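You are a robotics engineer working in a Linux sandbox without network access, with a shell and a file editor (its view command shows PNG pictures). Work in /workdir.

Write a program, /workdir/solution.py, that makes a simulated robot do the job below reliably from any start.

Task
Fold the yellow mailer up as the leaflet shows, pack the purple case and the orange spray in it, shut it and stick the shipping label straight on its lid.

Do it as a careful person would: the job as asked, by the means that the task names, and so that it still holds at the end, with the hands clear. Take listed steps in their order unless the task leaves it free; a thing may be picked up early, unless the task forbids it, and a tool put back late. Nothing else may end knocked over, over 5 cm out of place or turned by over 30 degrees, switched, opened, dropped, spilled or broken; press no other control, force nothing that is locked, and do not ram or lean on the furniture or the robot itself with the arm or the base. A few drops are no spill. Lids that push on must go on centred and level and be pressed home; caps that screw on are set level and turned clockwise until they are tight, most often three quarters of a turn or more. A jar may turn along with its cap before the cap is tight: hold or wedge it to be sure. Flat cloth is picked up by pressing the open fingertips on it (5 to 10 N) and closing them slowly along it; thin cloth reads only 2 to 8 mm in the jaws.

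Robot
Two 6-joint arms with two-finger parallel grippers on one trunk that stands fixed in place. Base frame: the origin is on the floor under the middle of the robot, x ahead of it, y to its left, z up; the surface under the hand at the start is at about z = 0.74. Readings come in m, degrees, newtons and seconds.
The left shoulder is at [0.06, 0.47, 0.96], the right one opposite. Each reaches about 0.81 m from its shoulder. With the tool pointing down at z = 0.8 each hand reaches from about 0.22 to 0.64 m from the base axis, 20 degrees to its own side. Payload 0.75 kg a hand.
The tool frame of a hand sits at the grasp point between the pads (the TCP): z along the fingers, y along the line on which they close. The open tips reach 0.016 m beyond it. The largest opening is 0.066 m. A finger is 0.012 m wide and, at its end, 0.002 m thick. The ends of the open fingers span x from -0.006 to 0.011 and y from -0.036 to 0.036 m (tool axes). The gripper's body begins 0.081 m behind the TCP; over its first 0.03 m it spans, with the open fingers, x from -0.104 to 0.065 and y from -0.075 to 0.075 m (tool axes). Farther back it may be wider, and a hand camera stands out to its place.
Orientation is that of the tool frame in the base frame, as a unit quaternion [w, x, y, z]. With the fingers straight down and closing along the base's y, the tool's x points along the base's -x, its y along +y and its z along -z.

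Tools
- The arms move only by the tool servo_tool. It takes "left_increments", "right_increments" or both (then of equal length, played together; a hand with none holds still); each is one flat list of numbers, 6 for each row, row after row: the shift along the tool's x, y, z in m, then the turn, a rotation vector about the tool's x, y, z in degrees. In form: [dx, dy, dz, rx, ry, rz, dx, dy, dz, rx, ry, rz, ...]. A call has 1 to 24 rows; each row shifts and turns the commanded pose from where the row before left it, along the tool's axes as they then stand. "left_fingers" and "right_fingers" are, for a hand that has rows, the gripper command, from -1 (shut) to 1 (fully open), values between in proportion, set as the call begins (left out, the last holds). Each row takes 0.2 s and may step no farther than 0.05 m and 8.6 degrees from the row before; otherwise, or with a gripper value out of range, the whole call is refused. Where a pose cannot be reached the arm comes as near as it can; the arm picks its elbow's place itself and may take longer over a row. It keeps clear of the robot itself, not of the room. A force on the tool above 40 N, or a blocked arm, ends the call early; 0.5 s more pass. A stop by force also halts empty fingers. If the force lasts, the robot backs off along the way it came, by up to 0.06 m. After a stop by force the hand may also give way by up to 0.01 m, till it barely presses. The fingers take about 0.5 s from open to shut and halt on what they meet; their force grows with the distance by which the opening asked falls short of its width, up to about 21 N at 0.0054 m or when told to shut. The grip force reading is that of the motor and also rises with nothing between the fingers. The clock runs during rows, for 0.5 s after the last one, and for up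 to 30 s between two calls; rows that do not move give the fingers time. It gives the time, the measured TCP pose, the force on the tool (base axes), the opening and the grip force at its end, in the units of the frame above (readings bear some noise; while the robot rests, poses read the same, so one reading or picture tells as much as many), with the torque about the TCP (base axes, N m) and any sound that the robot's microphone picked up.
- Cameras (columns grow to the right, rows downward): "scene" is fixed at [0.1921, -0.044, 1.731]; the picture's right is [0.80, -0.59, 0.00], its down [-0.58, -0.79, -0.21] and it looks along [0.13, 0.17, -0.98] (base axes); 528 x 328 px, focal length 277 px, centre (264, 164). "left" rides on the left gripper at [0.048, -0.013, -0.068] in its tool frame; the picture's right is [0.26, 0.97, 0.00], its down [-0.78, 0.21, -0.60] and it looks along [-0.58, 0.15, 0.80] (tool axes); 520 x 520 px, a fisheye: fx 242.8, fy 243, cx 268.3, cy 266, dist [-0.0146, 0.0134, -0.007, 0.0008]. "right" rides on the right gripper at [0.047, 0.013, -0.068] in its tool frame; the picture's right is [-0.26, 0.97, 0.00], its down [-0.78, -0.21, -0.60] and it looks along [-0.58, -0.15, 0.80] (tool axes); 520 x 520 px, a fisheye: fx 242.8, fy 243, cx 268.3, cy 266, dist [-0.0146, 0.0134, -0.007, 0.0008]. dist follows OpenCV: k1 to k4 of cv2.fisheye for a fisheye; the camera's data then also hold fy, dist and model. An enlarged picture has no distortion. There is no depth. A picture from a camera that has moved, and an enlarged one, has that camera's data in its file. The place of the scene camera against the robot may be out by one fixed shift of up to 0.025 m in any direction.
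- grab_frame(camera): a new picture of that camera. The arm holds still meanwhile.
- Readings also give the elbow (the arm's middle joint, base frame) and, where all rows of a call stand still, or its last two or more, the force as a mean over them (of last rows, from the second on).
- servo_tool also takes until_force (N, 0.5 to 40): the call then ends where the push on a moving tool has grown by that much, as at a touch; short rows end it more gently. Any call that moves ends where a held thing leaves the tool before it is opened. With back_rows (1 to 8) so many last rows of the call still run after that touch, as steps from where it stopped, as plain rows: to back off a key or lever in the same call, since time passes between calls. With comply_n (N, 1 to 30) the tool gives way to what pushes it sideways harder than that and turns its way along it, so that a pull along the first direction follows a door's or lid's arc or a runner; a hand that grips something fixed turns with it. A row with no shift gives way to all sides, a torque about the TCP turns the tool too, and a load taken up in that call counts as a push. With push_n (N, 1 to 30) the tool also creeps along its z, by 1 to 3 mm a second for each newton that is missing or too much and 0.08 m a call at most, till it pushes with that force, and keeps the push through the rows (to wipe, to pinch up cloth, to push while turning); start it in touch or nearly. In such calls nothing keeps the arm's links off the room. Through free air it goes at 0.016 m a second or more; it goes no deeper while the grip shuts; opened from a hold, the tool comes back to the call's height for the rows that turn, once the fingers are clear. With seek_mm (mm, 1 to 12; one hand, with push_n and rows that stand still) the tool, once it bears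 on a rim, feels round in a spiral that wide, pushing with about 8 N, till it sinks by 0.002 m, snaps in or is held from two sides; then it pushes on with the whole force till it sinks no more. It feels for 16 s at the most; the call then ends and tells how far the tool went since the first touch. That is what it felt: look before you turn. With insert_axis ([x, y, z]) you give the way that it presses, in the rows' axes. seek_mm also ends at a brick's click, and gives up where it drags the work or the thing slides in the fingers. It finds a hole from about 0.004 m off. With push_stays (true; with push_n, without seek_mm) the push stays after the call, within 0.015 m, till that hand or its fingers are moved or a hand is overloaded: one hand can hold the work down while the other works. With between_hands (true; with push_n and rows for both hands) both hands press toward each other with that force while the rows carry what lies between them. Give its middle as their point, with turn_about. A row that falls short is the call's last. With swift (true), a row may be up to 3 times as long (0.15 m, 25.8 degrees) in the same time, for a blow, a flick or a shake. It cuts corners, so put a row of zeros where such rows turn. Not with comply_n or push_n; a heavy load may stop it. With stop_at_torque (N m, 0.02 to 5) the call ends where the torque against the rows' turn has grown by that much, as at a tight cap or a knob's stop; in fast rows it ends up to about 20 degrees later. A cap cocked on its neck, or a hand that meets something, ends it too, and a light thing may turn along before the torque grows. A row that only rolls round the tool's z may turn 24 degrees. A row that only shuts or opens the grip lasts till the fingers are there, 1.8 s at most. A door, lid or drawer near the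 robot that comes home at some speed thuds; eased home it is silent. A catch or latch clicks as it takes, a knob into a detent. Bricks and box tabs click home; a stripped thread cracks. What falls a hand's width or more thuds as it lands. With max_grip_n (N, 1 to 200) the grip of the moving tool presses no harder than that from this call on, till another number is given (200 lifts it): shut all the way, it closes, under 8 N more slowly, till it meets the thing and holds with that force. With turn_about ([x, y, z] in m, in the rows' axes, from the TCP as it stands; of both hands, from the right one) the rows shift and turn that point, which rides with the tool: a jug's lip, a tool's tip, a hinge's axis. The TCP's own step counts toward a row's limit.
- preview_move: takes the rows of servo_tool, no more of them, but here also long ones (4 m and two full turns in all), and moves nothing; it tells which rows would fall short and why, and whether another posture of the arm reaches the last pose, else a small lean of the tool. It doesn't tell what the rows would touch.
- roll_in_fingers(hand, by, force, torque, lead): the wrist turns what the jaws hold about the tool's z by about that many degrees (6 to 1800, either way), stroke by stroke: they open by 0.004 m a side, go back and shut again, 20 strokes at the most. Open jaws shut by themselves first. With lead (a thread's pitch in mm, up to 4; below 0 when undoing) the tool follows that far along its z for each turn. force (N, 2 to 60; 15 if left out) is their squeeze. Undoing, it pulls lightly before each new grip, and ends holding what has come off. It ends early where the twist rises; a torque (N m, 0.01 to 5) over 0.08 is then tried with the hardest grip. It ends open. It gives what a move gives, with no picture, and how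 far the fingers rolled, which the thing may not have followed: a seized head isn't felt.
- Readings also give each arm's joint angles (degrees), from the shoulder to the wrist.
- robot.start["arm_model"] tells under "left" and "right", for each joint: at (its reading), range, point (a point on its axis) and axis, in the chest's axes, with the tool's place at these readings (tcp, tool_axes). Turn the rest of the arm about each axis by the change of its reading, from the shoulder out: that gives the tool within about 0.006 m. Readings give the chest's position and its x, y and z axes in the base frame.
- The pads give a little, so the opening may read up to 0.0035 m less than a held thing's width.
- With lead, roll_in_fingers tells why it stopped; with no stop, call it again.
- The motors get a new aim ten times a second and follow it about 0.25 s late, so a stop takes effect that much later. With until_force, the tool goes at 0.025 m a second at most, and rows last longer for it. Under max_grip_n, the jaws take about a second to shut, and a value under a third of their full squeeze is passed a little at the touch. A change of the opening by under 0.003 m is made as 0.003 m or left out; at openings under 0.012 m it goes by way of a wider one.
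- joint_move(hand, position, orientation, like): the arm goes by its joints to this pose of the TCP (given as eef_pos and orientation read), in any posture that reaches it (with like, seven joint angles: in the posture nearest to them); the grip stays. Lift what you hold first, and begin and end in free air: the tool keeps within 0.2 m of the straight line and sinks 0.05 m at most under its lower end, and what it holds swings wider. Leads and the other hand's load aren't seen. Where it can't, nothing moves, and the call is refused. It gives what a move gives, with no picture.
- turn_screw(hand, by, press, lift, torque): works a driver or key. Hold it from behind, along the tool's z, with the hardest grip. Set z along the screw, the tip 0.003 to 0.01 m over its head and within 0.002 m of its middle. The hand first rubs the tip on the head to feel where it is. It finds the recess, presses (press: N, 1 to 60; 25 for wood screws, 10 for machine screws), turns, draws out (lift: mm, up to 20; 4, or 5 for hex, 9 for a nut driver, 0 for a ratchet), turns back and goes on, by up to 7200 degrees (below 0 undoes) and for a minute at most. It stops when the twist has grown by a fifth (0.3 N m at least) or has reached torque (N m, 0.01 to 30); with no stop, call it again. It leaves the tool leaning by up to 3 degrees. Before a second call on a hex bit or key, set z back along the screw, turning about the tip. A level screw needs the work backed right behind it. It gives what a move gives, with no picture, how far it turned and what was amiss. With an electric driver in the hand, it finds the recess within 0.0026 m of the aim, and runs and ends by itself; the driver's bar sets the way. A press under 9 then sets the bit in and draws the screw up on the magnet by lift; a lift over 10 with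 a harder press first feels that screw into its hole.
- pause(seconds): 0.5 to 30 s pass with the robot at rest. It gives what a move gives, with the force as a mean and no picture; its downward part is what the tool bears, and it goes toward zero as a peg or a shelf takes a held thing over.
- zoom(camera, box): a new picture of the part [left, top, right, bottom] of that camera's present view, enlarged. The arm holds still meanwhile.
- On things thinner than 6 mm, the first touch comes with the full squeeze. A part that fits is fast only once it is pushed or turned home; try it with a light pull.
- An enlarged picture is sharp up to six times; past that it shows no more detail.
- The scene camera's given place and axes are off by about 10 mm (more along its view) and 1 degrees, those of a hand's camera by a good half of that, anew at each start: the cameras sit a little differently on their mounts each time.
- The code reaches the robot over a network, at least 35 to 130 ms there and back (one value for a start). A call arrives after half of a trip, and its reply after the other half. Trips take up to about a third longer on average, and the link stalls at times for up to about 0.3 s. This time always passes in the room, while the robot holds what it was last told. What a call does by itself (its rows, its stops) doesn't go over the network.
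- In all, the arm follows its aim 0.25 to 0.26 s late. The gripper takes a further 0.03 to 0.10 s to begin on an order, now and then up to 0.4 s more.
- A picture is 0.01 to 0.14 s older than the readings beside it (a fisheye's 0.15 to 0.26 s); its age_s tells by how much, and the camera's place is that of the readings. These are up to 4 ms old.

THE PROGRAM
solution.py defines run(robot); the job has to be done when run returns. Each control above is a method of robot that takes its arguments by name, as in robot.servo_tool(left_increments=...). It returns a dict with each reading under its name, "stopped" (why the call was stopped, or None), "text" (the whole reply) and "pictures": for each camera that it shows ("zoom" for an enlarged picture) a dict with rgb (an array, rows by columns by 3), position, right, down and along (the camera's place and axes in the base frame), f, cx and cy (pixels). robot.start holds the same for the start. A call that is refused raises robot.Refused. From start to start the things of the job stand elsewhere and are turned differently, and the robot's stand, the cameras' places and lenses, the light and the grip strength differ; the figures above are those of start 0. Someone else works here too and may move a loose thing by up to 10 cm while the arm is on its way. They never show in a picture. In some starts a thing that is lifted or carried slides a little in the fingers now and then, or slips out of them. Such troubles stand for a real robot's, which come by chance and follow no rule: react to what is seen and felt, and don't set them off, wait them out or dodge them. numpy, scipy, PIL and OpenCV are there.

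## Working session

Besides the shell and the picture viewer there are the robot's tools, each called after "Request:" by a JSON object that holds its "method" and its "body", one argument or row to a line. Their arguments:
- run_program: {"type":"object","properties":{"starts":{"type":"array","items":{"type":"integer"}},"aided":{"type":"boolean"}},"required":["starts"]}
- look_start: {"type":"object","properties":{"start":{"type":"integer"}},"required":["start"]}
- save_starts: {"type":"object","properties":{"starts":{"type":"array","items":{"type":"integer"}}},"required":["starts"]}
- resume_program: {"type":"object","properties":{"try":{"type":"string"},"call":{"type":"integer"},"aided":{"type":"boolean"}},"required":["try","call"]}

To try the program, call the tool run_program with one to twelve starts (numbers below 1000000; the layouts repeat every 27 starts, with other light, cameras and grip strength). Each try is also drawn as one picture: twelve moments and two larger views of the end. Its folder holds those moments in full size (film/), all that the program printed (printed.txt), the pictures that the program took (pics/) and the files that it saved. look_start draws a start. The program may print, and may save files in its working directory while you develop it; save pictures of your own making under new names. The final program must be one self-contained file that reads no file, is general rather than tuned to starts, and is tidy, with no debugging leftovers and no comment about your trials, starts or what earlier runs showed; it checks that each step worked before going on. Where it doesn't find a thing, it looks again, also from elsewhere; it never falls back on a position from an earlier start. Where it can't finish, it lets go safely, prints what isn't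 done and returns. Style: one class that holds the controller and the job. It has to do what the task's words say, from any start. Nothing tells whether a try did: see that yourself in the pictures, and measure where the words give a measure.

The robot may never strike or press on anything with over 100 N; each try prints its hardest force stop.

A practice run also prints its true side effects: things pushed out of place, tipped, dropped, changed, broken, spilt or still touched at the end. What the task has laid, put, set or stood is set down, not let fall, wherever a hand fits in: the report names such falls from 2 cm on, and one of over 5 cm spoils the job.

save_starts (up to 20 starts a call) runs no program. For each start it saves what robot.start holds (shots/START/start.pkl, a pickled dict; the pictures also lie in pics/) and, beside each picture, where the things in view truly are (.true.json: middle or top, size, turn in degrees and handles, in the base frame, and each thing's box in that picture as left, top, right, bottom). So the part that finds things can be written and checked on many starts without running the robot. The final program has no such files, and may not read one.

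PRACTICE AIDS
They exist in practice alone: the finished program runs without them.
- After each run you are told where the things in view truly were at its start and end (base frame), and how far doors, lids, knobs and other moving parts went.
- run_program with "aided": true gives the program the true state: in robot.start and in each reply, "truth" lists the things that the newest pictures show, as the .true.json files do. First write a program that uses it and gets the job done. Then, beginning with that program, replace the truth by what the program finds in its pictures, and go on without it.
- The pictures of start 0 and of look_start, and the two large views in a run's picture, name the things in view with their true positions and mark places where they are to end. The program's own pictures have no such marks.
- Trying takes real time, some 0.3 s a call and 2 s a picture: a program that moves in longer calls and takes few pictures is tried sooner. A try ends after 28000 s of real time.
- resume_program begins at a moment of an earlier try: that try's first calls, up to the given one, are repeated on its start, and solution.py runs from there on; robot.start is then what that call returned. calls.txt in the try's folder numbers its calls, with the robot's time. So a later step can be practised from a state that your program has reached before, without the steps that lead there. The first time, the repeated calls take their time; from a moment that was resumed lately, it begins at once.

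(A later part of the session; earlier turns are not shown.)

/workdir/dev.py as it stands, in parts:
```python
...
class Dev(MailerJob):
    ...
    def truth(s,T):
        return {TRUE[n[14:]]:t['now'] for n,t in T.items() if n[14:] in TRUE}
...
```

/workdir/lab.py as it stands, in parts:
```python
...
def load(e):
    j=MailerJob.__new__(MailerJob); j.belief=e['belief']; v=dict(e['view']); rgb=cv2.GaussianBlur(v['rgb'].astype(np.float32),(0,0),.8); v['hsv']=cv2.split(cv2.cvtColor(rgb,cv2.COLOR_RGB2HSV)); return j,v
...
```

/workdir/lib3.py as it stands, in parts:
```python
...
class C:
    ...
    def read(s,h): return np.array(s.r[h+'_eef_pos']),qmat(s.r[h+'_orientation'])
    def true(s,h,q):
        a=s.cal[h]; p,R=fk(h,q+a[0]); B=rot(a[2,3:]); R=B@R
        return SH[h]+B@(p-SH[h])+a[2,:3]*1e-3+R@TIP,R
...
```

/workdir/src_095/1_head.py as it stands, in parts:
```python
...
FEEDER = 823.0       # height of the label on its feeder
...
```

View /workdir/tmp/m.png

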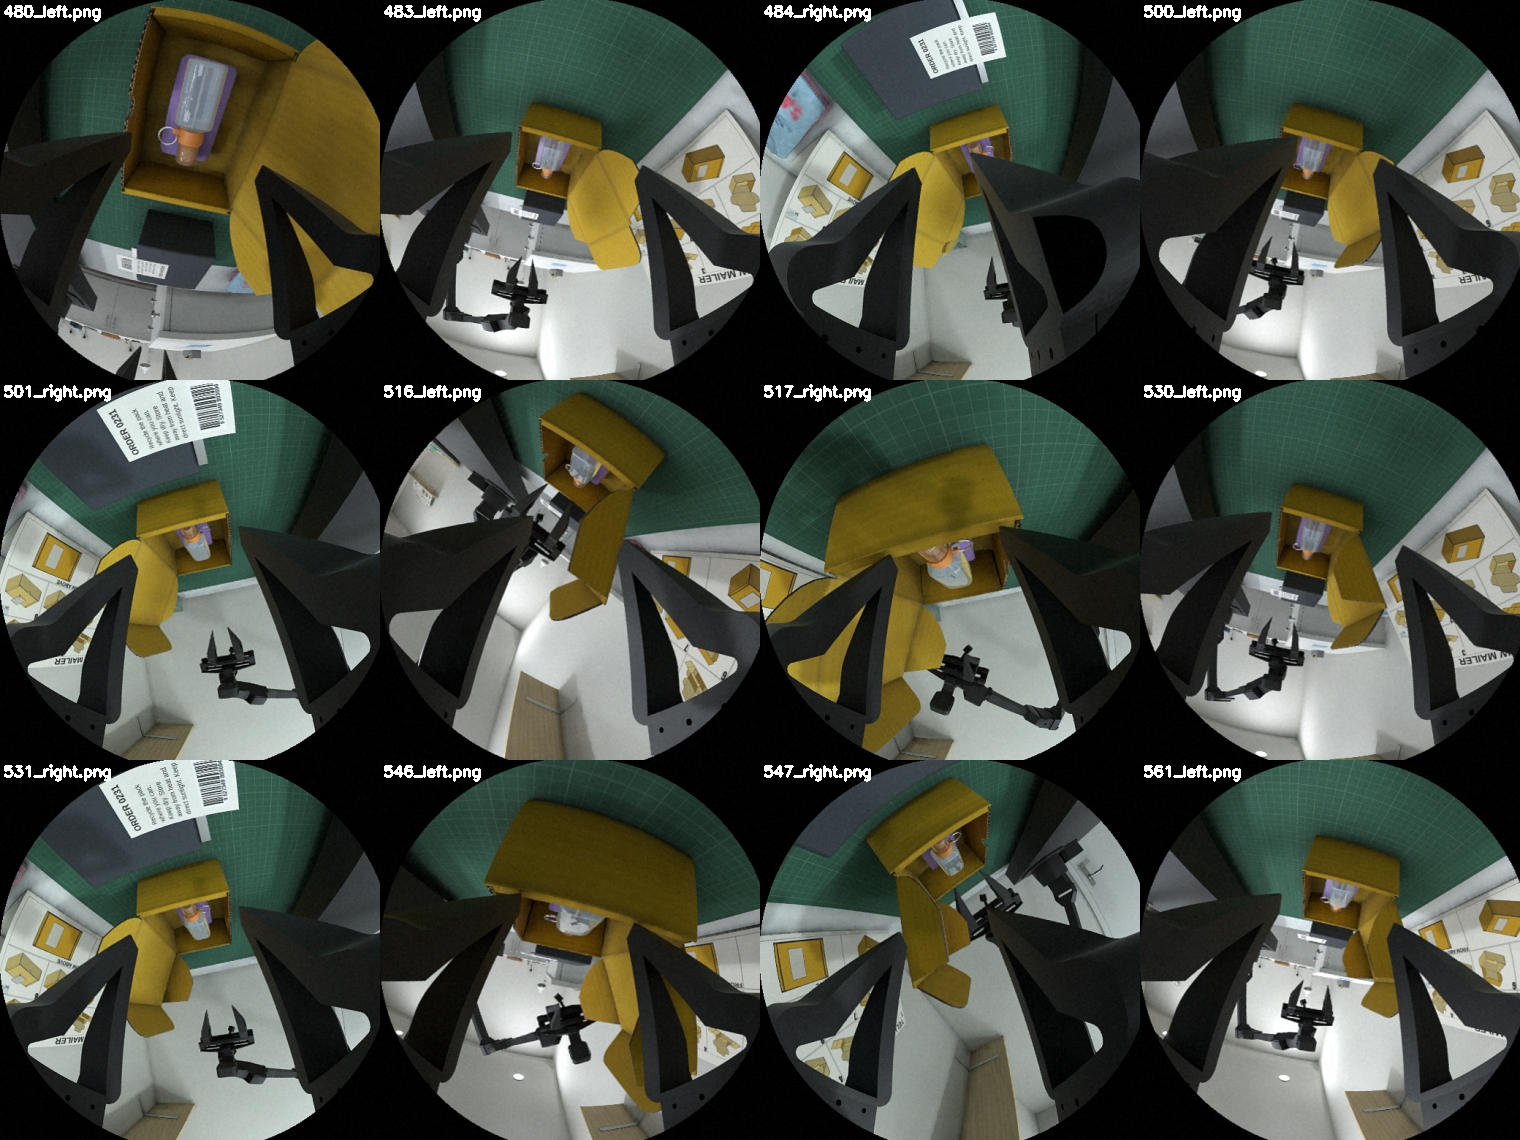

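```bash
cd /workdir && python3 - <<'E'
import glob,cv2,numpy as np
d='/workdir/runs/096_start14142/pics/'
F=[d+n for n in '484_right.png 547_right.png 562_right.png 529_zoom.png 545_zoom.png 560_zoom.png'.split()]
ims=[]
for f in F:
    im=cv2.resize(cv2.imread(f),(440,440),interpolation=cv2.INTER_AREA); cv2.putText(im,f.split('/')[-1],(3,16),0,.5,(255,255,255),2); ims.append(im)
cv2.imwrite('tmp/m.png',np.vstack([np.hstack(ims[i:i+3]) for i in range(0,len(ims),3)]))
E
sed -n 474,506p runs/096_start14142/calls.txt | tr '\n' ';'; echo; cat dry2.py | head -80
```

```text
474 930.8 s servo_tool;475 930.9 s zoom;476 931.0 s grab_frame;477 931.2 s grab_frame;478 934.1 s servo_tool;479 935.9 s servo_tool;480 938.4 s servo_tool;481 940.5 s servo_tool;482 942.3 s servo_tool;483 943.3 s servo_tool;484 948.8 s servo_tool;485 955.4 s pause;486 958.2 s servo_tool;487 959.3 s servo_tool;488 960.7 s servo_tool;489 964.2 s servo_tool;490 964.3 s zoom;491 964.5 s grab_frame;492 964.7 s grab_frame;493 967.7 s servo_tool;494 970.4 s servo_tool;495 971.5 s servo_tool;496 973.5 s servo_tool;497 975.1 s servo_tool;498 983.7 s pause;499 984.8 s servo_tool;500 986.2 s servo_tool;501 988.2 s servo_tool;502 990.7 s servo_tool;503 992.8 s servo_tool;504 992.9 s zoom;505 993.1 s grab_frame;506 993.2 s grab_frame;
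"dry run of the job over layouts with a perfect robot: reach, joint ranges, clearances to the room. dry2.py [starts] [-v stage]"
import os,sys,glob,json,pickle,numpy as np,geo
exec(''.join(open(f).read() for f in sorted(glob.glob('/workdir/src/[0-9]_*.py'))))
exec(''.join(open('/workdir/dev.py').readlines()[4:8]))
PAN={'fold_left_ears':('lid','tuck','Lw','Rw','F','B'),'lean_lid':('Rw',)}
class Dry(MailerJob):
    stage=''
    def __init__(s,n,check=True):
        M=None
        if isinstance(n,str): M=np.array(eval(n))*1e-3; n=0
        st=pickle.load(open(f'/workdir/shots/{n}/start.pkl','rb')); s.T={t['name']:t for f in glob.glob(f'/workdir/shots/{n}/pics/*.true.json') for t in json.load(open(f))['things']}
        super().__init__(type('R',(),dict(start=st,Refused=KeyError))); s.M0=np.array(s.T['yellow mailer']['centre'][:2])
        if M is not None:
            for t in s.T.values():
                if 'centre' in t: t['centre']=np.array(t['centre'])+[*(M-s.M0),0]
            s.M0=M
        s.stage=''; s.room=geo.room(s.M0); s.op={1:66,-1:66}; s.rep={}; s.check=check; s.ends=[]; s.overview=None
        s.items={k:s.T[k] for k in('purple case','orange spray')}; s.k=0
    def make_view(s,camera,picture): return dict(camera=camera)
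    def photograph(s,camera,points=None): return dict(camera=camera)
    def refine(s,a,g,b,c): return a,b,1
    def update(s,loose,still=False):
        if still: s.belief[:3]=[*s.M0*1e3,0]
        if s.stage=='raise_front' and not hasattr(s,'dr'): s.dr=1; s.belief[:3]+=eval(os.environ.get('D','0'))
        return True
    def find_mat_end(s,v): return s.M0[0]*1e3+317
    def find_case(s,v,near,reach,base): t=s.T['purple case']; return (near[:2],90) if base>MAT else (np.array(t['centre'][:2])*1e3,t['yaw']+90)
    def find_spray(s,v,near,reach,base): t=s.T['orange spray']; return (near[:2],90) if base>MAT else (np.array(t['centre'][:2])*1e3,t['yaw']+90)
    def find_label(s,v,near,reach,h,slope=None):
        if h==FEEDER: s.peeled=1
        if not hasattr(s,'peeled'): return None
        return (s.M0*1e3+[110,-312],0) if h==FEEDER else (s.at((0,-20,0),LEVEL)[0][:2],0)
    def look(s,e=None,others=()): super().look(e)
    def joints(s,side): return np.clip(s.goal[side],LOWEST,HIGHEST) if hasattr(s,'goal') else super().joints(side)
    def opening(s,side): return {'clear_room':55,'pack_case':55,'pack_spray':34}.get(s.stage,10)
    def joints_for(s,side,tip,axes,roll=0.):
        q=super().joints_for(side,tip,axes,roll); a=np.linalg.norm(turn_of(s.true_pose(side,q)[1].T@axes))
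        if a>.1 and -a<s.rep.get((s.stage,NAME[side][0]+'.lean'),(0,))[0]: s.rep[s.stage,NAME[side][0]+'.lean']=(-a,s.k+1)
        return q
    def wait(s,t): s.reading['clock']+=t
    def anchor(s,h,p): s.anchored[h]=True
    def holds_card(s,side): return True
    def holds_wall(s,side): return True
    def lead(s,side,q): return 0*q
    def learn_trail(s,*a): pass
    def note(s,k,v):
        if v<s.rep.get((s.stage,k),(1e9,))[0]: s.rep[s.stage,k]=(v,s.k)
    def send(s,queue,openings):
        s.op.update(openings); s.jaws.update(openings); s.clicks=1; s.k+=1
        for i,cmd in enumerate(queue):
            for h,q in cmd.items():
                n=NAME[h][0]; d=abs(q-s.command[h]).max(); w=s.links(h,q); r=606-np.linalg.norm(w[2]-w[0])
                if d>20: s.note(n+'.jump',-d)
                for j,m in((3,175-abs(q[3])),(4,q[4]-8),(4,124-q[4])):
                    if m<8: s.note(f'{n}.q{j+1}',m)
            s.command.update(cmd)
            if s.check and(i%2==0 or i==len(queue)-1):
                H={}
                for h in HANDS: p,R=s.true_pose(h,s.command[h]); H[NAME[h]]=geo.hand(NAME[h],p*1e-3,R,s.op[h]*1e-3,s.command[h])
                T={}
                if s.stage in PAN:
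                    A={SHORT[k]:s.fold(k) for k in CREASES}; T={k:v for k,v in geo.frames(s.place[:2]*1e-3,s.place[2],A).items() if k in PAN[s.stage]}
                for (h,part,ob),v in geo.clear(H,T,s.room,.008,s.items).items():
                    if not(part[0]=='f' and ob in('board','table','label') or ob in('board','feeder') and v>-.004 and h=='r' and part in('cam','body','wrist') and s.stage in('raise_front','raise_back','lean_lid','fold_left_ears','crease_left_side')): s.note(f"{h}.{part.rstrip('+-')}/{ob.rstrip('01234567+-')}",v*1e3)
        for h in queue[-1]:
            if abs(s.goal[h][5])>175: s.note(NAME[h][0]+'.clamp',170-abs(s.goal[h][5]))
            s.ends.append((s.stage,h,s.command[h]))
        if s.stage==VERB: print(s.k,{NAME[h][0]:np.round(s.goal[h]).astype(int).tolist() for h in queue[-1]})
    def pick(s,f,w,d,b=0): s.items.pop('purple case' if w>50 else 'orange spray',0); return super().pick(f,w,d,b)
    def work(s):
        for f in s.steps():
            s.stage=f.__name__; s.k=0
            try: f()
            except RuntimeError as e: s.rep[s.stage,'FAIL '+str(e)]=(0,s.k+1); break
            if s.stage==LAST: break
VERB=sys.argv[sys.argv.index('-v')+1] if '-v' in sys.argv else ''
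LAST=sys.argv[sys.argv.index('-l')+1] if '-l' in sys.argv else ''
if __name__=='__main__':
    R={}
    for n in [int(a) if a.isdigit() else a for a in sys.argv[1:] if a[0].isdigit()] or range(27):
```

View /workdir/tmp/m.png

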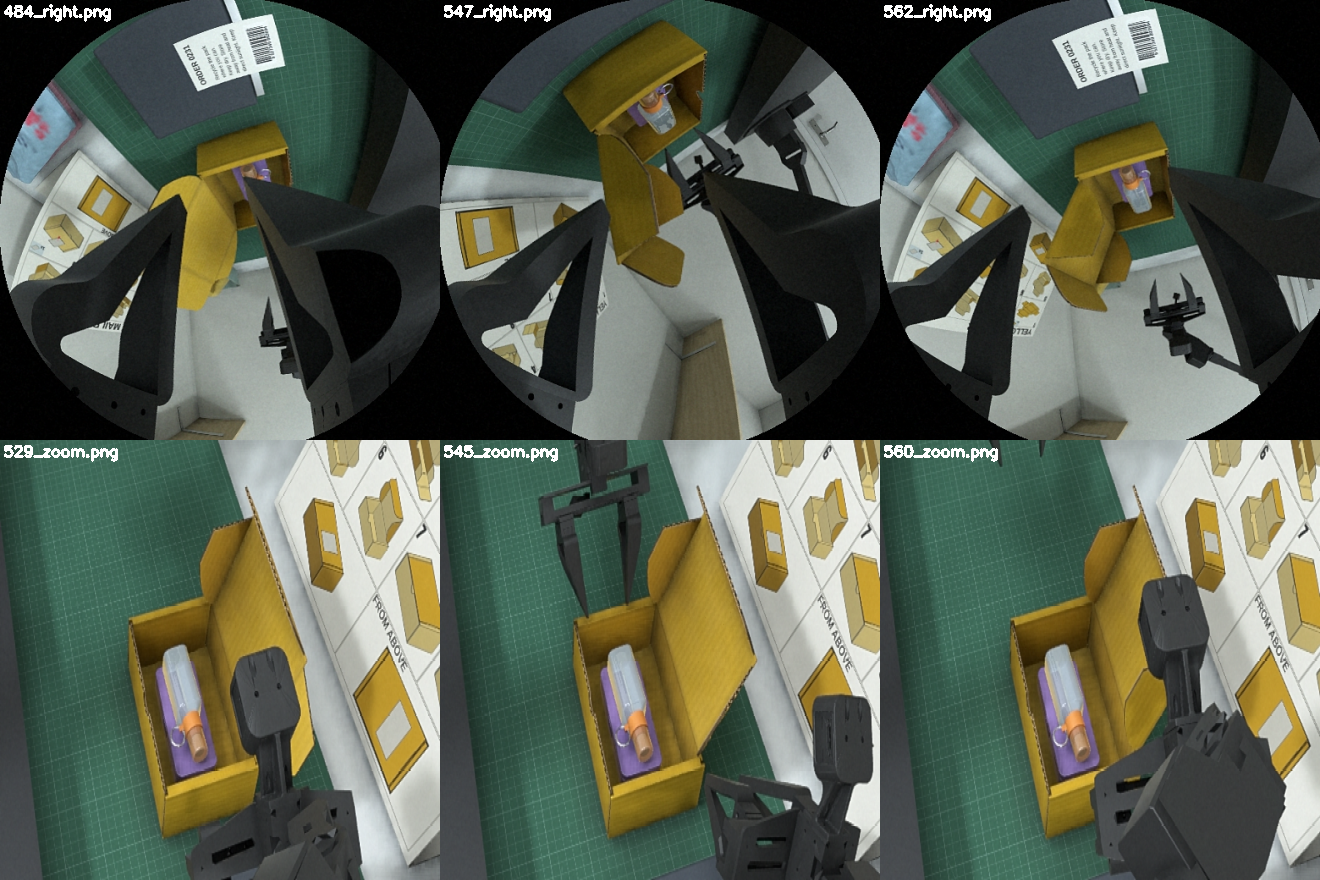

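```bash
cd /workdir && ls runs/096_start14142/pics | awk -F_ '$1>=562' | grep png | tr '\n' ' '; sed -n '506,$p' runs/096_start14142/calls.txt | tr '\n' ';'; python3 - <<'E'
import glob,cv2,numpy as np
d='/workdir/runs/096_start14142'
F=[f for f in sorted(glob.glob(d+'/pics/*.png')) if 562<=int(f.split('/')[-1].split('_')[0]) and 'zoom' not in f]
ims=[]
for f in F:
    im=cv2.resize(cv2.imread(f),(330,330),interpolation=cv2.INTER_AREA); cv2.putText(im,f.split('/')[-1],(3,16),0,.5,(255,255,255),2); ims.append(im)
while len(ims)%4: ims.append(0*ims[0])
cv2.imwrite('tmp/m.png',np.vstack([np.hstack(ims[i:i+4]) for i in range(0,len(ims),4)]))
E
```

```text
562_right.png 582_zoom.png 583_left.png 584_right.png 586_zoom.png 587_left.png 588_right.png 592_right.png 600_left.png 625_zoom.png 626_left.png 627_right.png 506 993.2 s grab_frame;507 995.5 s servo_tool;508 997.3 s servo_tool;509 999.8 s servo_tool;510 1004.2 s servo_tool;511 1006.9 s servo_tool;512 1010.8 s servo_tool;513 1014.2 s servo_tool;514 1016.2 s servo_tool;515 1017.8 s servo_tool;516 1019.9 s servo_tool;517 1022.1 s servo_tool;518 1022.9 s joint_move;519 1023.8 s joint_move;520 1024.8 s servo_tool;521 1025.8 s servo_tool;522 1028.1 s servo_tool;523 1031.7 s pause;524 1034.2 s servo_tool;525 1036.6 s servo_tool;526 1036.9 s zoom;527 1037.0 s grab_frame;528 1037.2 s grab_frame;529 1041.5 s servo_tool;530 1041.6 s zoom;531 1041.7 s grab_frame;532 1042.0 s grab_frame;533 1045.5 s servo_tool;534 1048.5 s servo_tool;535 1048.6 s grab_frame;536 1053.0 s servo_tool;537 1054.8 s servo_tool;538 1056.7 s servo_tool;539 1058.1 s servo_tool;540 1061.9 s servo_tool;541 1065.0 s servo_tool;542 1067.8 s servo_tool;543 1068.0 s grab_frame;544 1070.9 s servo_tool;545 1072.3 s servo_tool;546 1074.6 s servo_tool;547 1077.1 s servo_tool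;548 1078.7 s servo_tool;549 1080.1 s servo_tool;550 1083.0 s servo_tool;551 1085.0 s servo_tool;552 1086.1 s servo_tool;553 1087.5 s servo_tool;554 1089.5 s servo_tool;555 1090.4 s servo_tool;556 1092.4 s servo_tool;557 1093.3 s servo_tool;558 1095.3 s servo_tool;559 1096.5 s servo_tool;560 1098.5 s servo_tool;561 1099.3 s servo_tool;562 1101.4 s servo_tool;563 1102.2 s servo_tool;564 1104.3 s servo_tool;565 1106.1 s servo_tool;566 1107.8 s servo_tool;567 1107.9 s zoom;568 1108.1 s grab_frame;569 1108.3 s grab_frame;570 1111.5 s servo_tool;
```

View /workdir/tmp/m.png

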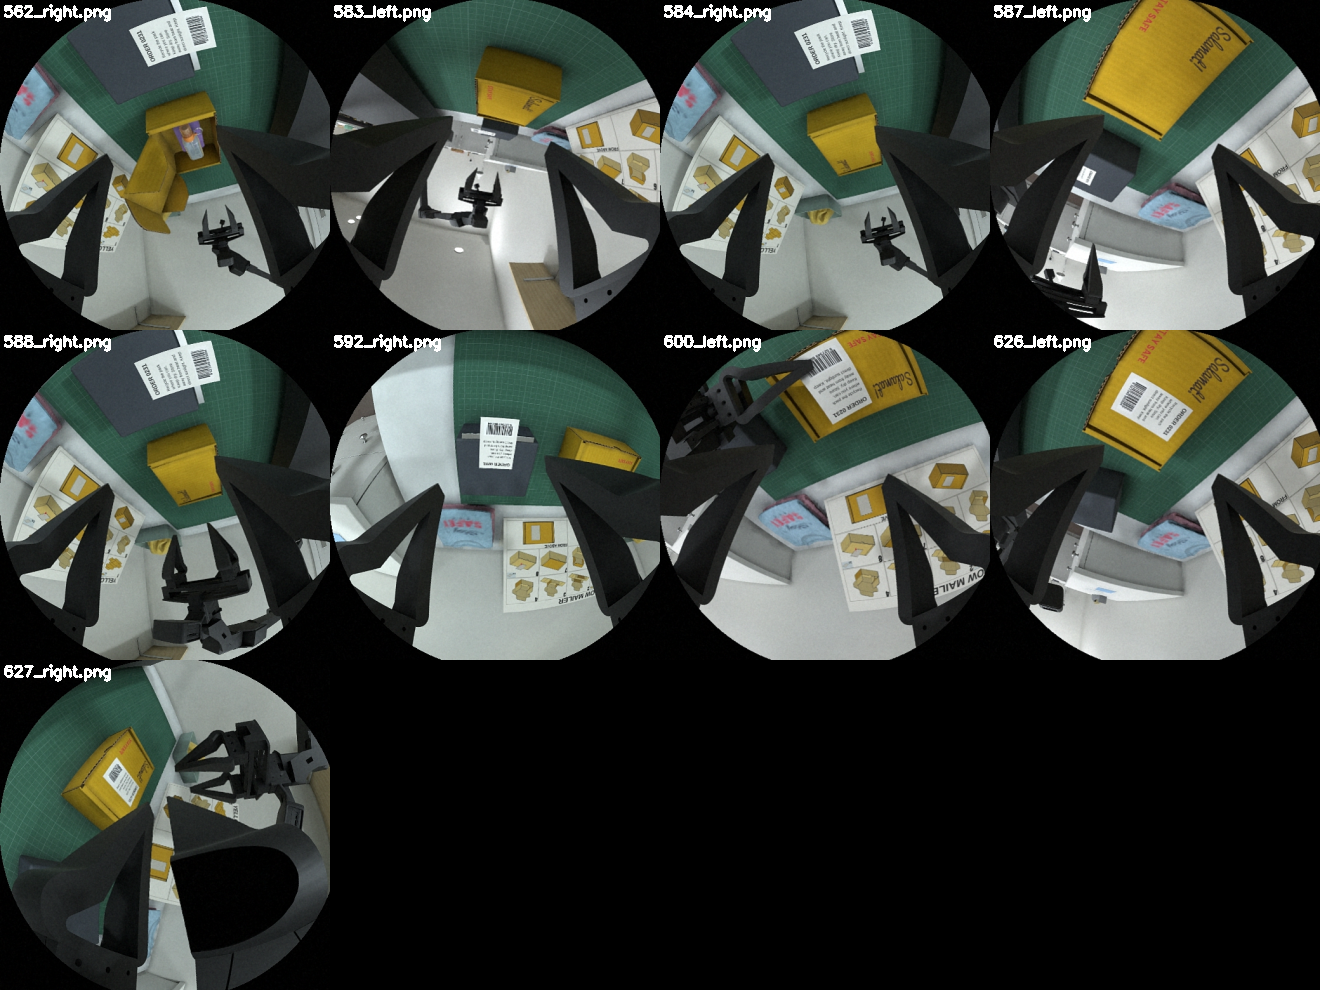

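```bash
cd /workdir && sed -n '80,$p' dry2.py; cat geo.py | head -90; cat mk.sh; cat dev.py | head -60; python3 dry2.py 21
```

```text
    for n in [int(a) if a.isdigit() else a for a in sys.argv[1:] if a[0].isdigit()] or range(27):
        j=Dry(n); j.work()
        for k,v in j.rep.items(): R.setdefault(k,[]).append((v[0],n,v[1]))
    order=[f.__name__ for f in j.steps()]
    for st in order:
        o=[f"{k[1]}={min(v,key=lambda x:x[0])[0]:.0f}@{min(v,key=lambda x:x[0])[2]}["+' '.join(str(x[1]) for x in sorted(v,key=lambda x:x[0])[:3])+('+' if len(v)>3 else '')+']' for k,v in R.items() if k[0]==st]
        if o: print(st,*o)
"offline geometry: articulated blank, grippers, room; clearances and drawing (dev only)"
import numpy as np, cv2
from kin import *
def mir(P,sx,sy): return [(x*sx,y*sy) for x,y in P]
def sym(P): return P+[(x,-y) for x,y in P[::-1]]
EAR=[(62.1,85),(119.9,85),(118.1,115.2),(103.8,140),(66,140),(62.1,135.6)]
WING=[(124.8,77),(125.9,85.9),(129.8,94.6),(136.4,103.7),(146.7,113.7),(160.9,124),(173,131.1),(211.3,131.2),(230.6,77)]
# name: parent, pivot, axis, polygon
PAN={'floor':(None,(0,0),(0,0),sym([(-59,88),(59,88)])),
 'F':('floor',(-59,0),(0,1),sym([(-111.4,.1),(-112.8,5.2),(-116.7,9.2),(-122.1,10.8),(-122.2,85.3),(-59,85.3)])),
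 'B':('floor',(59,0),(0,-1),sym([(59,85.3),(122,85.3)])),
 'lid':('B',(122,0),(0,-1),sym([(122,77.8),(237,77.8)])),
 'tuck':('lid',(237,0),(0,-1),sym([(237,72.7),(271.9,72.7),(280.3,71),(287.5,66.2),(292.2,59.1),(293.9,50.7)]))}
for n,s in(('L',1),('R',-1)):
    PAN[n+'fe']=('F',(0,85*s),(s,0),mir(EAR,-1,s)); PAN[n+'be']=('B',(0,85*s),(s,0),mir(EAR,1,s)); PAN[n+'w']=('lid',(0,77*s),(s,0),mir(WING,1,s))
    PAN[n+'o']=('floor',(0,88*s),(s,0),mir([(-60.7,88),(60.7,88),(60.7,151),(-60.7,151)],1,s))
    PAN[n+'t']=(n+'o',(0,151*s),(s,0),mir([(-56.4,151),(56.4,151),(56.4,158),(-56.4,158)],1,s))
    PAN[n+'i']=(n+'t',(0,158*s),(s,0),mir([(-56.4,158),(56.4,158),(53.4,219.3),(43.5,219.3),(40.5,222.2),(21.5,222.2),(18.5,219.3),(-18.5,219.3),(-21.5,222.2),(-40.5,222.2),(-43.5,219.3),(-53.4,219.3)],1,s))
NAMES={'front wall':'F','back wall':'B','lid':'lid','tuck flap':'tuck'}
for n,s in(('L','left '),('R','right ')): NAMES.update({s+'front ear':n+'fe',s+'back ear':n+'be',s+'lid wing':n+'w',s+'outer wall':n+'o',s+'wall top':n+'t',s+'inner wall':n+'i'})
def frames(M,yaw,A):
    "flat coordinates (m, z=0 mid card) -> world"
    R=rz(yaw); t=np.array([M[0],M[1],.7495+A.get('lift',0)*1e-3])
    for k,ax,pv in(('pitch',(0,-1,0),(-.059,0,0)),('rollL',(-1,0,0),(0,.088,0)),('rollR',(1,0,0),(0,-.088,0))):
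        Q=rot(np.array(ax)*A.get(k,0)); t=t+R@(pv-Q@pv); R=R@Q
    T={'floor':(R,t)}
    for n,(par,pv,ax,_) in PAN.items():
        if par:
            R,t=T[par]; Q=rot(np.array([*ax,0])*A.get(n,0)); p=np.array([*pv,0])*1e-3; T[n]=(R@Q,t+R@(p-Q@p))
    return T
def polysdf(P,G):
    P=np.array(P,float)*1e-3; a=P[None]; b=np.roll(P,-1,0)[None]; g=G[:,None,:2]; e=b-a
    t=np.clip(((g-a)*e).sum(-1)/(e*e).sum(-1),0,1); d=np.linalg.norm(g-a-e*t[...,None],axis=-1).min(1)
    cr=((a[...,1]>g[...,1])!=(b[...,1]>g[...,1]))&(g[...,0]<a[...,0]+(g[...,1]-a[...,1])*e[...,0]/np.where(e[...,1]==0,1e-9,e[...,1]))
    d=np.where(cr.sum(1)%2,-d,d); z=abs(G[:,2])-.0015
    return np.minimum(np.maximum(d,z),0)+np.hypot(np.maximum(d,0),np.maximum(z,0))
def boxsdf(lo,hi,G):
    d=np.maximum(np.array(lo)-G,G-np.array(hi)); return np.minimum(d.max(1),0)+np.linalg.norm(np.maximum(d,0),axis=1)
SEC=[(0,-2,9,0,2),(-8,-5,10.5,0,4.5),(-50,-20.5,18,4.4,23),(-68,-27,27,6,25),(-90,-27,27,7,26)]
def ring(x0,x1,y0,y1,z,st):
    nx,ny=int((x1-x0)/st)+2,int((y1-y0)/st)+2
    return [(x,y,z) for x in np.linspace(x0,x1,nx) for y in(y0,y1)]+[(x,y,z) for y in np.linspace(y0,y1,ny) for x in(x0,x1)]
S_=np.array(SEC[::-1],float)
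FING=np.array([p for z in[*np.arange(0,-90,-2.)] for p in ring(*[np.interp(z,S_[:,0],S_[:,k]) for k in(1,2,3,4)],z,4 if z>-20 else 9)])*1e-3
def blocks(h): 
    c=-13 if h=='left' else 13
    return {'rail':((-19,-76,-117),(19,76,-88)),'cam':((36,c-14,-112),(65,c+14,-84)),'mount':((-116,-24,-158),(-40,24,-108)),'body':((-40,-38,-150),(38,38,-100)),'wrist':((-33,-33,-250),(33,33,-150))}
def surf(lo,hi,st=8):
    g=np.stack(np.meshgrid(*[np.linspace(a,b,int((b-a)/st)+2) for a,b in zip(lo,hi)],indexing='ij'),-1).reshape(-1,3)
    return g[((g==lo)|(g==hi)).any(1)]*1e-3
BODY={h:{k:surf(*v) for k,v in blocks(h).items()} for h in SH}
def hand(h,p,R,op,q=None):
    P={'f+':FING+[0,op/2,0],'f-':(FING+[0,op/2,0])*[1,-1,1],**BODY[h]}; P={k:p+v@R.T for k,v in P.items()}
    if q is not None:
        _,_,e,w=fk(h,q,True); u=(w-e)/.3; n=frame(u,[0,0,1])
        P['arm']=np.array([e+u*t+.035*(n[:,0]*np.cos(a)+n[:,1]*np.sin(a)) for t in np.linspace(0,.3,20) for a in np.arange(0,6.28,.6)])
    return P
def room(M0):
    x,y=M0[:2]
    return {'platform':((-.3,-.62,.775),(.177,.62,.848)),'board':((x-.133,y-.39,.6),(x+.317,y+.39,.748)),'feeder':((x+.094,y-.372,.7),(x+.212,y-.252,.823)),'label':((x+.07,y-.337,.8225),(x+.15,y-.287,.8235)),'basket':((x+.322,y+.27,.7),(x+.51,y+.53,.835)),'table':((.1,-.6,.6),(1,.7,.74)),**{f'leaflet{i}':((x+.35+i*.015,y-.2,.7),(x+.6,y+.22,.745+i*.013)) for i in range(0,8)}}
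from scipy.spatial import cKDTree
def clear(H,T,Rm,lim=.012,things={}):
    "H: hand -> parts; returns {(hand,part,obstacle):distance} for all below lim"
    out={}
    for h,P in H.items():
        for k,G in P.items():
            lo,hi=G.min(0)-lim,G.max(0)+lim
            for n,b in Rm.items():
                if (lo<b[1]).all() and (hi>b[0]).all(): out[h[0],k,n]=boxsdf(*b,G).min()
            for n in('purple case','orange spray'):
                if n in things: t=things[n]; sz=np.array(t['size'])/2; out[h[0],k,n[7:]]=boxsdf(-sz,sz,(G-t['centre'])@rz(t['yaw'])).min()
            for n,(R,t) in T.items():
                L=(G-t)@R; poly=np.array(PAN[n][3])*1e-3; m=(abs(L[:,2])<lim+.002)&(L[:,:2]>poly.min(0)-lim).all(1)&(L[:,:2]<poly.max(0)+lim).all(1)
                if m.any(): out[h[0],k,n]=polysdf(PAN[n][3],L[m]).min()
    if len(H)==2:
        for k,G in H['left'].items():
            for j,Q in H['right'].items():
                if (G.min(0)-.03<Q.max(0)).all() and (G.max(0)+.03>Q.min(0)).all(): out['l',k,'r '+j]=cKDTree(Q).query(G[::2],distance_upper_bound=.03)[0].min()-.012
    return {k:v for k,v in out.items() if v<lim}
def draw(H,T,Rm,c,views=((180,89.9),(0,0),(90,0),(40,30)),size=380,span=.6):
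    ims=[]
    for az,el in views:
        W=rz(az)@ry(el); d,r,u=W[:,0],-W[:,1],W[:,2]
        if el>80: r,u=np.array([0,-1,0]),np.array([1,0,0])
        im=np.full((size,size,3),255,np.uint8); px=lambda G:np.round(np.c_[(G-c)@r,-(G-c)@u]*size/span+size/2).astype(np.int32); it=[]
        for n,(lo,hi) in Rm.items():
            G=np.array([[x,y,z] for x in(lo[0],hi[0]) for y in(lo[1],hi[1]) for z in(max(lo[2],.74),hi[2])]); cv2.polylines(im,[cv2.convexHull(px(G))],True,(90,160,90))
        for n,(R,t) in T.items():
            G=np.c_[np.array(PAN[n][3])*1e-3,np.zeros(len(PAN[n][3]))]@R.T+t; it.append((G.mean(0)@d,px(G),(235,190,50) if R[:,2]@d<0 else (200,140,30)))
        for h,P in H.items():
#!/bin/sh
# mk.sh [LAST] [RESUME_RUN STEP]  -> dev build in solution.py
cd /workdir; cat src/[0-9]_*.py dev.py > solution.py
[ -n "$1" ] && [ "$1" != - ] && echo "LAST='$1'" >> solution.py
if [ -n "$2" ]; then R=$(basename $(ls -d runs/$2*)); echo "RESUME=('$R','$3')" >> solution.py; echo $R; grep "== $3 " runs/$R/dev.txt; head -3 runs/$R/calls.txt | cut -c1-150; fi
python3 -c "import ast;ast.parse(open('solution.py').read())"

# ======== dev harness (not part of the final program)
import pickle, os, time, re, inspect
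np.set_printoptions(precision=1,suppress=True,linewidth=200)
SHORT={'front':'F','back':'B','lid':'lid','tuck':'tuck'}; TRUE={'front wall':'front','back wall':'back','lid':'lid','tuck flap':'tuck'}
for _s in HANDS:
    for _k,_v,_t in(('front ear','fe','front ear'),('back ear','be','back ear'),('wing','w','lid wing'),('outer','o','outer wall'),('top','t','wall top'),('inner','i','inner wall')):
        SHORT[_s,_k]=NAME[_s][0].upper()+_v; TRUE[NAME[_s]+' '+_t]=(_s,_k)
class Dev(MailerJob):
    def __init__(s,robot):
        super().__init__(robot); s.n=0; s.log=[]; s.things={t['name']:t for t in robot.start.get('truth',[])}; s.off=None; s.live={}; s.out=open('dev.txt','w'); s.stage=''
        s.faults=[[*x.split(':')[:2],int(x.split(':')[2])] for x in globals().get('FAULTS',{}).get(int(os.getcwd().split('start')[-1]),'').split()]
    def say(s,*a): print(*a,file=s.out,flush=True)
    def call(s,control,**kw):
        try: r=super().call(control,**kw)
        except RuntimeError as e: s.say(s.n,'REFUSED',control,e); raise
        s.n+=1; s.live={t['name']:t for t in r.get('truth',[])}; s.things.update(s.live)
        if control in('grab_frame','zoom'): s.seen={**getattr(s,'seen',{}),**s.live}
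        else: s.seen={}
        s.log.append(dict(n=s.n,stage=s.stage,control=control,r={k:v for k,v in r.items() if k!='pictures'},goal=dict(s.goal),command=dict(s.command)))
        for l in r['text'].split('\n'):
            if 'heard' in l: s.say(s.n,'HEARD',l[-60:])
        if r.get('stopped') or 'out of reach' in r['text']: s.say(s.n,'STOP',r['stopped'],*[l for l in r['text'].split('\n') if 'out of reach' in l])
        return r
    def truth(s,T):
        return {TRUE[n[14:]]:t['now'] for n,t in T.items() if n[14:] in TRUE}
    def tplace(s):
        t=s.things.get('yellow mailer')
        return None if t is None else np.array([*np.array(t['centre'][:2])*1e3,wrap(t['yaw']+90,180)])
    def play(s,tracks,opening=None,free=False):
        super().play(tracks,opening,free); s.report(tracks,free)
    def grip(s,h,o): super().grip(h,o); s.report([h],False)
    def report(s,tracks,free):
        o=f'{s.n} {s.stage}'
        for h in tracks:
            o+=f' {NAME[h][0]}{s.in_mailer(s.pose(h)[0]).round().astype(int)} e{(s.pose(h)[0]-s.aimed(h)[0]).round().astype(int)}{"f" if free else ""} F{np.round(s.reading[NAME[h]+"_ft_force"]).astype(int)} op{s.opening(h):.1f}'
        A=s.truth(s.live); old=getattr(s,'shown',{}); ch={k:v for k,v in A.items() if abs(v-old.get(k,0))>1.5}; s.shown={**old,**ch}
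        if s.off is not None: o+=f' M{s.tplace()+s.off-s.place}'+(f' tilt{s.things["yellow mailer"]["tilt"]}' if s.things["yellow mailer"]["tilt"] else '')
        s.say(re.sub(r'\[ +','[',re.sub(' +',' ',o)),*[f'{SHORT[k]}={v:.0f}' for k,v in ch.items()],)
        stack=[f.function for f in inspect.stack(0)]
        for f in s.faults:
            if f[0]==s.stage and f[1] in stack and 'let_go' not in stack:
                f[2]-=1
                if f[2]==0: raise RuntimeError('INJECTED '+f[1])
    def learn_trail(s,h,t):
        q=s.joints(h); s.log[-1].setdefault('trail',[]).append((h,s.trail_terms(h,q),s.command[h]-q,q-s.goal[h])); super().learn_trail(h,t)
    def find_label(s,*a):
        f=super().find_label(*a); t=s.things.get('shipping label'); s.say(s.n,'LABEL',f,t and (np.array(t['centre'])*1e3,t['yaw']+90,t['tilt'])); return f
    def item(s,name,f,base):
        t=s.things.get(name); s.say(s.n,'ITEM',name[7:],*(f and (f[0].round(),round(f[1])) or ['none']),'true',*(t and ((np.array(t['centre'])*1e3).round(),t['yaw']+90,t['tilt']) or [])); return f
    def find_case(s,*a): return s.item('purple case',super().find_case(*a),a[3])
    def find_spray(s,*a): return s.item('orange spray',super().find_spray(*a),a[3])
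    def rock_side(s,h):
        n=s.n; super().rock_side(h); s.say(s.n,'NOTE rocks',s.n-n-1)
    def label_in_hand(s):
        f=super().label_in_hand(); s.say(s.n,'INHAND',f); return f
    def photograph(s,camera,points=None):
        v=super().photograph(camera,points); s.log[-1]['view']={k:x for k,x in v.items() if k not in('hsv','yellow','green')}; s.log[-1]['belief']=s.belief.copy(); return v
    def update(s,loose,still=False):
        s.log and s.log[-1].update(prior=(s.belief.copy(),s.doubt.copy(),dict(loose),still,len(s.views)))
crease_walls r.q5=8@4[21] l.wrist/basket=7@21[21] r.mount/platform=2@32[21]
raise_front l.cam/r mount=2@6[21]
fold_left_ears l.mount/Lw=3@6[21] l.mount/lid=3@6[21] l.f/F=0@6[21] l.f/Lw=4@15[21] l.body/Lw=7@15[21]
crease_left_side r.lean=-3@6[21] r.jump=-21@11[21]
close_left_side l.clamp=-73@4[21]
fold_right_ears r.lean=-6@2[21]
close_right_side r.clamp=-73@3[21] l.rail/r rail=-1@18[21] r.lean=-3@24[21]
fold_tuck r.cam/feeder=8@4[21]
fold_left_wing r.cam/feeder=8@3[21]
stick_label r.f/feeder=5@8[21] r.rail/feeder=7@9[21] r.body/feeder=7@17[21] l.f/r f=5@16[21] r.rail/label=2@18[21]
```

```bash
cd /workdir && python3 - <<'E'
import glob,json,numpy as np
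for n in range(27):
    T={t['name']:t for f in glob.glob(f'/workdir/shots/{n}/pics/*.true.json') for t in json.load(open(f))['things']}
    m=np.array(T['yellow mailer']['centre'][:2]); f=[t for k,t in T.items() if 'feeder' in k]
    print(n,(m*1e3).round(),T['yellow mailer'].get('yaw'),[((np.array(t['centre'][:2])*1e3).round().tolist(),t.get('yaw'),t.get('size')) for t in f])
E
sed -n 1235,1298p solution.py
```

```text
0 [300.  76.] -90.0 [([453.0, -236.0], -90.0, [0.12, 0.118, 0.075])]
1 [300.  76.] -90.0 []
2 [300.  76.] -90.0 [([453.0, -236.0], -90.0, [0.12, 0.118, 0.075])]
3 [300. 126.] -90.0 []
4 [300.  76.] -90.0 []
5 [300. 126.] -90.0 [([453.0, -186.0], -90.0, [0.12, 0.118, 0.075])]
6 [300. 126.] -90.0 []
7 [300.  76.] -90.0 []
8 [300. 176.] -90.0 []
9 [300.  76.] -90.0 []
10 [350. 126.] -90.0 [([503.0, -186.0], -90.0, [0.12, 0.118, 0.075])]
11 [300. 126.] -90.0 [([453.0, -186.0], -90.0, [0.12, 0.118, 0.075])]
12 [300.  76.] -90.0 [([453.0, -236.0], -90.0, [0.12, 0.118, 0.075])]
13 [250.  76.] -90.0 []
14 [300.  76.] -90.0 []
15 [300.  76.] -90.0 []
16 [300.  76.] -90.0 [([453.0, -236.0], -90.0, [0.12, 0.118, 0.075])]
17 [300. 126.] -90.0 []
18 [300.  76.] -90.0 []
19 [300.  76.] -90.0 []
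20 [300.  76.] -90.0 []
21 [250. 176.] -90.0 [([403.0, -136.0], -90.0, [0.12, 0.118, 0.075])]
22 [297.  87.] -90.0 []
23 [249.  81.] -90.0 [([402.0, -232.0], -90.0, [0.12, 0.118, 0.075])]
24 [250. 126.] -90.0 [([403.0, -186.0], -90.0, [0.12, 0.118, 0.075])]
25 [350. 126.] -90.0 [([503.0, -186.0], -90.0, [0.12, 0.118, 0.075])]
26 [300.  76.] -90.0 []
        self.leave_wall()

    def carry_tray(self):
        """Take the tray by its left wall; gives the hand's pose for any lift and any later place of the tray."""
        tip, axes = self.take_left_wall()
        spot, axes = self.in_mailer(tip), rz(-self.place[2]) @ axes
        return lambda lift: self.at(spot + [0, 0, lift], axes, edge=0)

    def raise_right_flap(self):
        """Lift the tray, and lower it again with its right flap on the right hand."""
        def under(angle, lift=0):
            dip, overlap = np.interp(angle, [20, 90], [34, 62]), np.interp(angle, [0, 30], [18, 24])
            return self.under_flap(RIGHT, angle, dip, overlap, 0, lift)

        carried = self.carry_tray()
        lifted = carried(100)
        self.belief[PLACE] = 390, max(90, self.place[1] - 40), 0
        self.move(RIGHT, self.at((-20, -200, 170), aim(90, 45, -30)), self.at((-4, -290, 190), aim(90, 40, -50)),
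                  opening=0, free=True)
        self.rest[LEFT] = carried(0)
        self.move(LEFT, lifted, carried(130), free=True)
        self.move(RIGHT, self.under_flap(RIGHT, 0, 34, -20, 6, 130), self.under_flap(RIGHT, 0, 34, 18, 6, 130),
                  step=15, free=True)
        shares = np.linspace(0, 1, 10)[1:]
        self.move_both([carried(130 * (1 - k)) for k in shares], [under(60 * k, 130 * (1 - k)) for k in shares],
                       step=30, swivel=8)
        self.move(RIGHT, *map(under, (68, 76, 84, 92)), step=15)
        del self.rest[LEFT]
        if not self.holds_wall(LEFT):
            raise RuntimeError("the tray has slipped out of the fingers")
        self.look({(RIGHT, "outer"): 85, (RIGHT, "top"): 3, (RIGHT, "inner"): 3})

    def close_right_side(self):
        """Roll the right flap over the ears and lock it, the left hand holding the left wall."""
        if RIGHT in self.locked:
            return
        if self.fold((RIGHT, "top")) > 25:
            self.take_left_wall()
            self.take_curl(RIGHT)
        else:
            self.raise_right_flap()
            self.bend_over(RIGHT)
        if not any(self.push_in(RIGHT) for _ in range(2)):
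            raise RuntimeError("the right inner wall does not go down")
        self.pinch_side(RIGHT)
        self.rock_side(RIGHT)
        self.grip(RIGHT, 28)
        self.back_off(RIGHT, 90)
        self.move(RIGHT, self.at((-20, -200, 170), aim(90, 60, -50)))

    def set_tray(self):
        """Set the tray where both hands reach all of it."""
        carried = self.carry_tray()
        self.move(LEFT, carried(10))
        self.belief[PLACE] = 390, 90, 0
        self.move(LEFT, carried(10), carried(0), step=10)
        self.grip(LEFT, 28)
        self.back_off(LEFT, 90)
        for side in HANDS:
            self.park(side)
        self.look({"lid": self.fold("lid")})

    # ------------------------------------------------------------------ packing
```

```bash
cd /workdir && diff -r src src_095 && sed -n '60,$p' dev.py; cat dv.sh sm.sh; python3 - <<'E'
import glob,json
T={t['name']:t for f in glob.glob('/workdir/shots/21/pics/*.true.json') for t in json.load(open(f))['things']}
print([k for k in T if 'mailer' not in k])
E
```

```text
        s.log and s.log[-1].update(prior=(s.belief.copy(),s.doubt.copy(),dict(loose),still,len(s.views)))
        t=time.process_time(); ok=super().update(loose,still); A=s.truth(getattr(s,'seen',{})); P=s.tplace()
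        s.log and s.log[-1].update(post=s.belief.copy(),true=(P,A))
        if still and P is not None: s.off=s.place-P
        s.say(s.n,'LOOK',s.stage,f'{s.agreement(s.belief):.2f}' if ok else 'FAIL',f'{time.process_time()-t:.1f}s',s.place,*(['err',s.place-P-(0 if still else s.off)] if P is not None else []),
              *[f'{SHORT[k]}={s.fold(k):.0f}'+(f'/{A[k]:.0f}' if k in A else '') for k in CREASES if k in loose or abs(s.fold(k)-A.get(k,s.fold(k)))>4])
        return ok
    def steps(s):
        steps=super().steps(); names=[f.__name__ for f in steps]; R=globals().get('RESUME'); first=0
        if R:
            d=pickle.load(open(f'/workdir/runs/{R[0]}/snap_{R[1]}.pkl','rb')); s.__dict__.update(d); first=names.index(R[1])
        last=names.index(globals().get('LAST') or names[-1])
        def wrapped(f):
            def g():
                s.stage=f.__name__; pickle.dump({k:v for k,v in s.__dict__.items() if k not in('robot','log','out','faults')},open(f'snap_{s.stage}.pkl','wb')); s.say('==',s.stage,'from call',s.n)
                try: f()
                except RuntimeError as e: s.say('TROUBLE',s.n,e); raise
                finally: s.say('END',s.stage,s.n,f"t{s.reading['clock']:.0f}",s.tplace(),*[f'{SHORT[k]}={v:.0f}' for k,v in s.truth(s.things).items() if abs(v-getattr(s,'ended',{}).get(k,0))>2.5]); s.ended=s.truth(s.things)
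            g.__name__=f.__name__; return g
        return [wrapped(f) for f in steps[first:last+1]]
def run(robot):
    j=Dev(robot)
    try: j.work()
    finally: pickle.dump(j.log,open('log.pkl','wb'))
#!/bin/sh
# dv.sh RUN FROMSTEP [TOSTEP]: compact dev.txt
f=$(ls -d /workdir/runs/$1* | head -1)/dev.txt
awk -v a="$2" -v b="${3:-$2}" '/^==/{if(on&&last)exit; if($2==a)on=1; if($2==b)last=1} on' $f | sed -E 's/^([0-9]+ (LOOK )?)[a-z_]+ /\1/; s/ +/ /g; s/\[ /[/g; s/ \]/]/g; s/-0\. /0 /g; s/\. / /g; s/\.\]/]/g'
#!/bin/sh
# sm.sh RUN...: summary of runs
for r in "$@"; do for d in /workdir/runs/$r*; do echo "## $(basename $d)"; grep -E "^END|STOP|TROUBLE|REFUSED|FAIL|INHAND|NOTE" $d/dev.txt | sed -E 's/^END //; s/ +/ /g; s/\[ /[/g; s/ \]/]/g; s/\.[0-9]?( |\])/\1/g; s/; the commanded.*//; s/\(the readings.*//' | tr '\n' ';' | cut -c1-2400; echo; done; done
['purple case', 'orange spray', 'shipping label', 'packing board', 'label feeder']
```

```bash
cd /workdir && python3 - <<'E'
s=open('dev.py').read()
s=s.replace("""        A=s.truth(s.live); old=getattr""","""        fd=s.live.get('label feeder')
        if fd:
            v=np.array([*np.array(fd['centre'][:2])*1e3,fd['yaw']])
            if abs(v-getattr(s,'fd',v)).max()>.8: o+=f' NOTE FEEDER{v-s.fd}'
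            if not hasattr(s,'fd') or abs(v-s.fd).max()>.8: s.fd=v
        A=s.truth(s.live); old=getattr""")
open('dev.py','w').write(s)
E
sh mk.sh -
```

```text
(no output)
```

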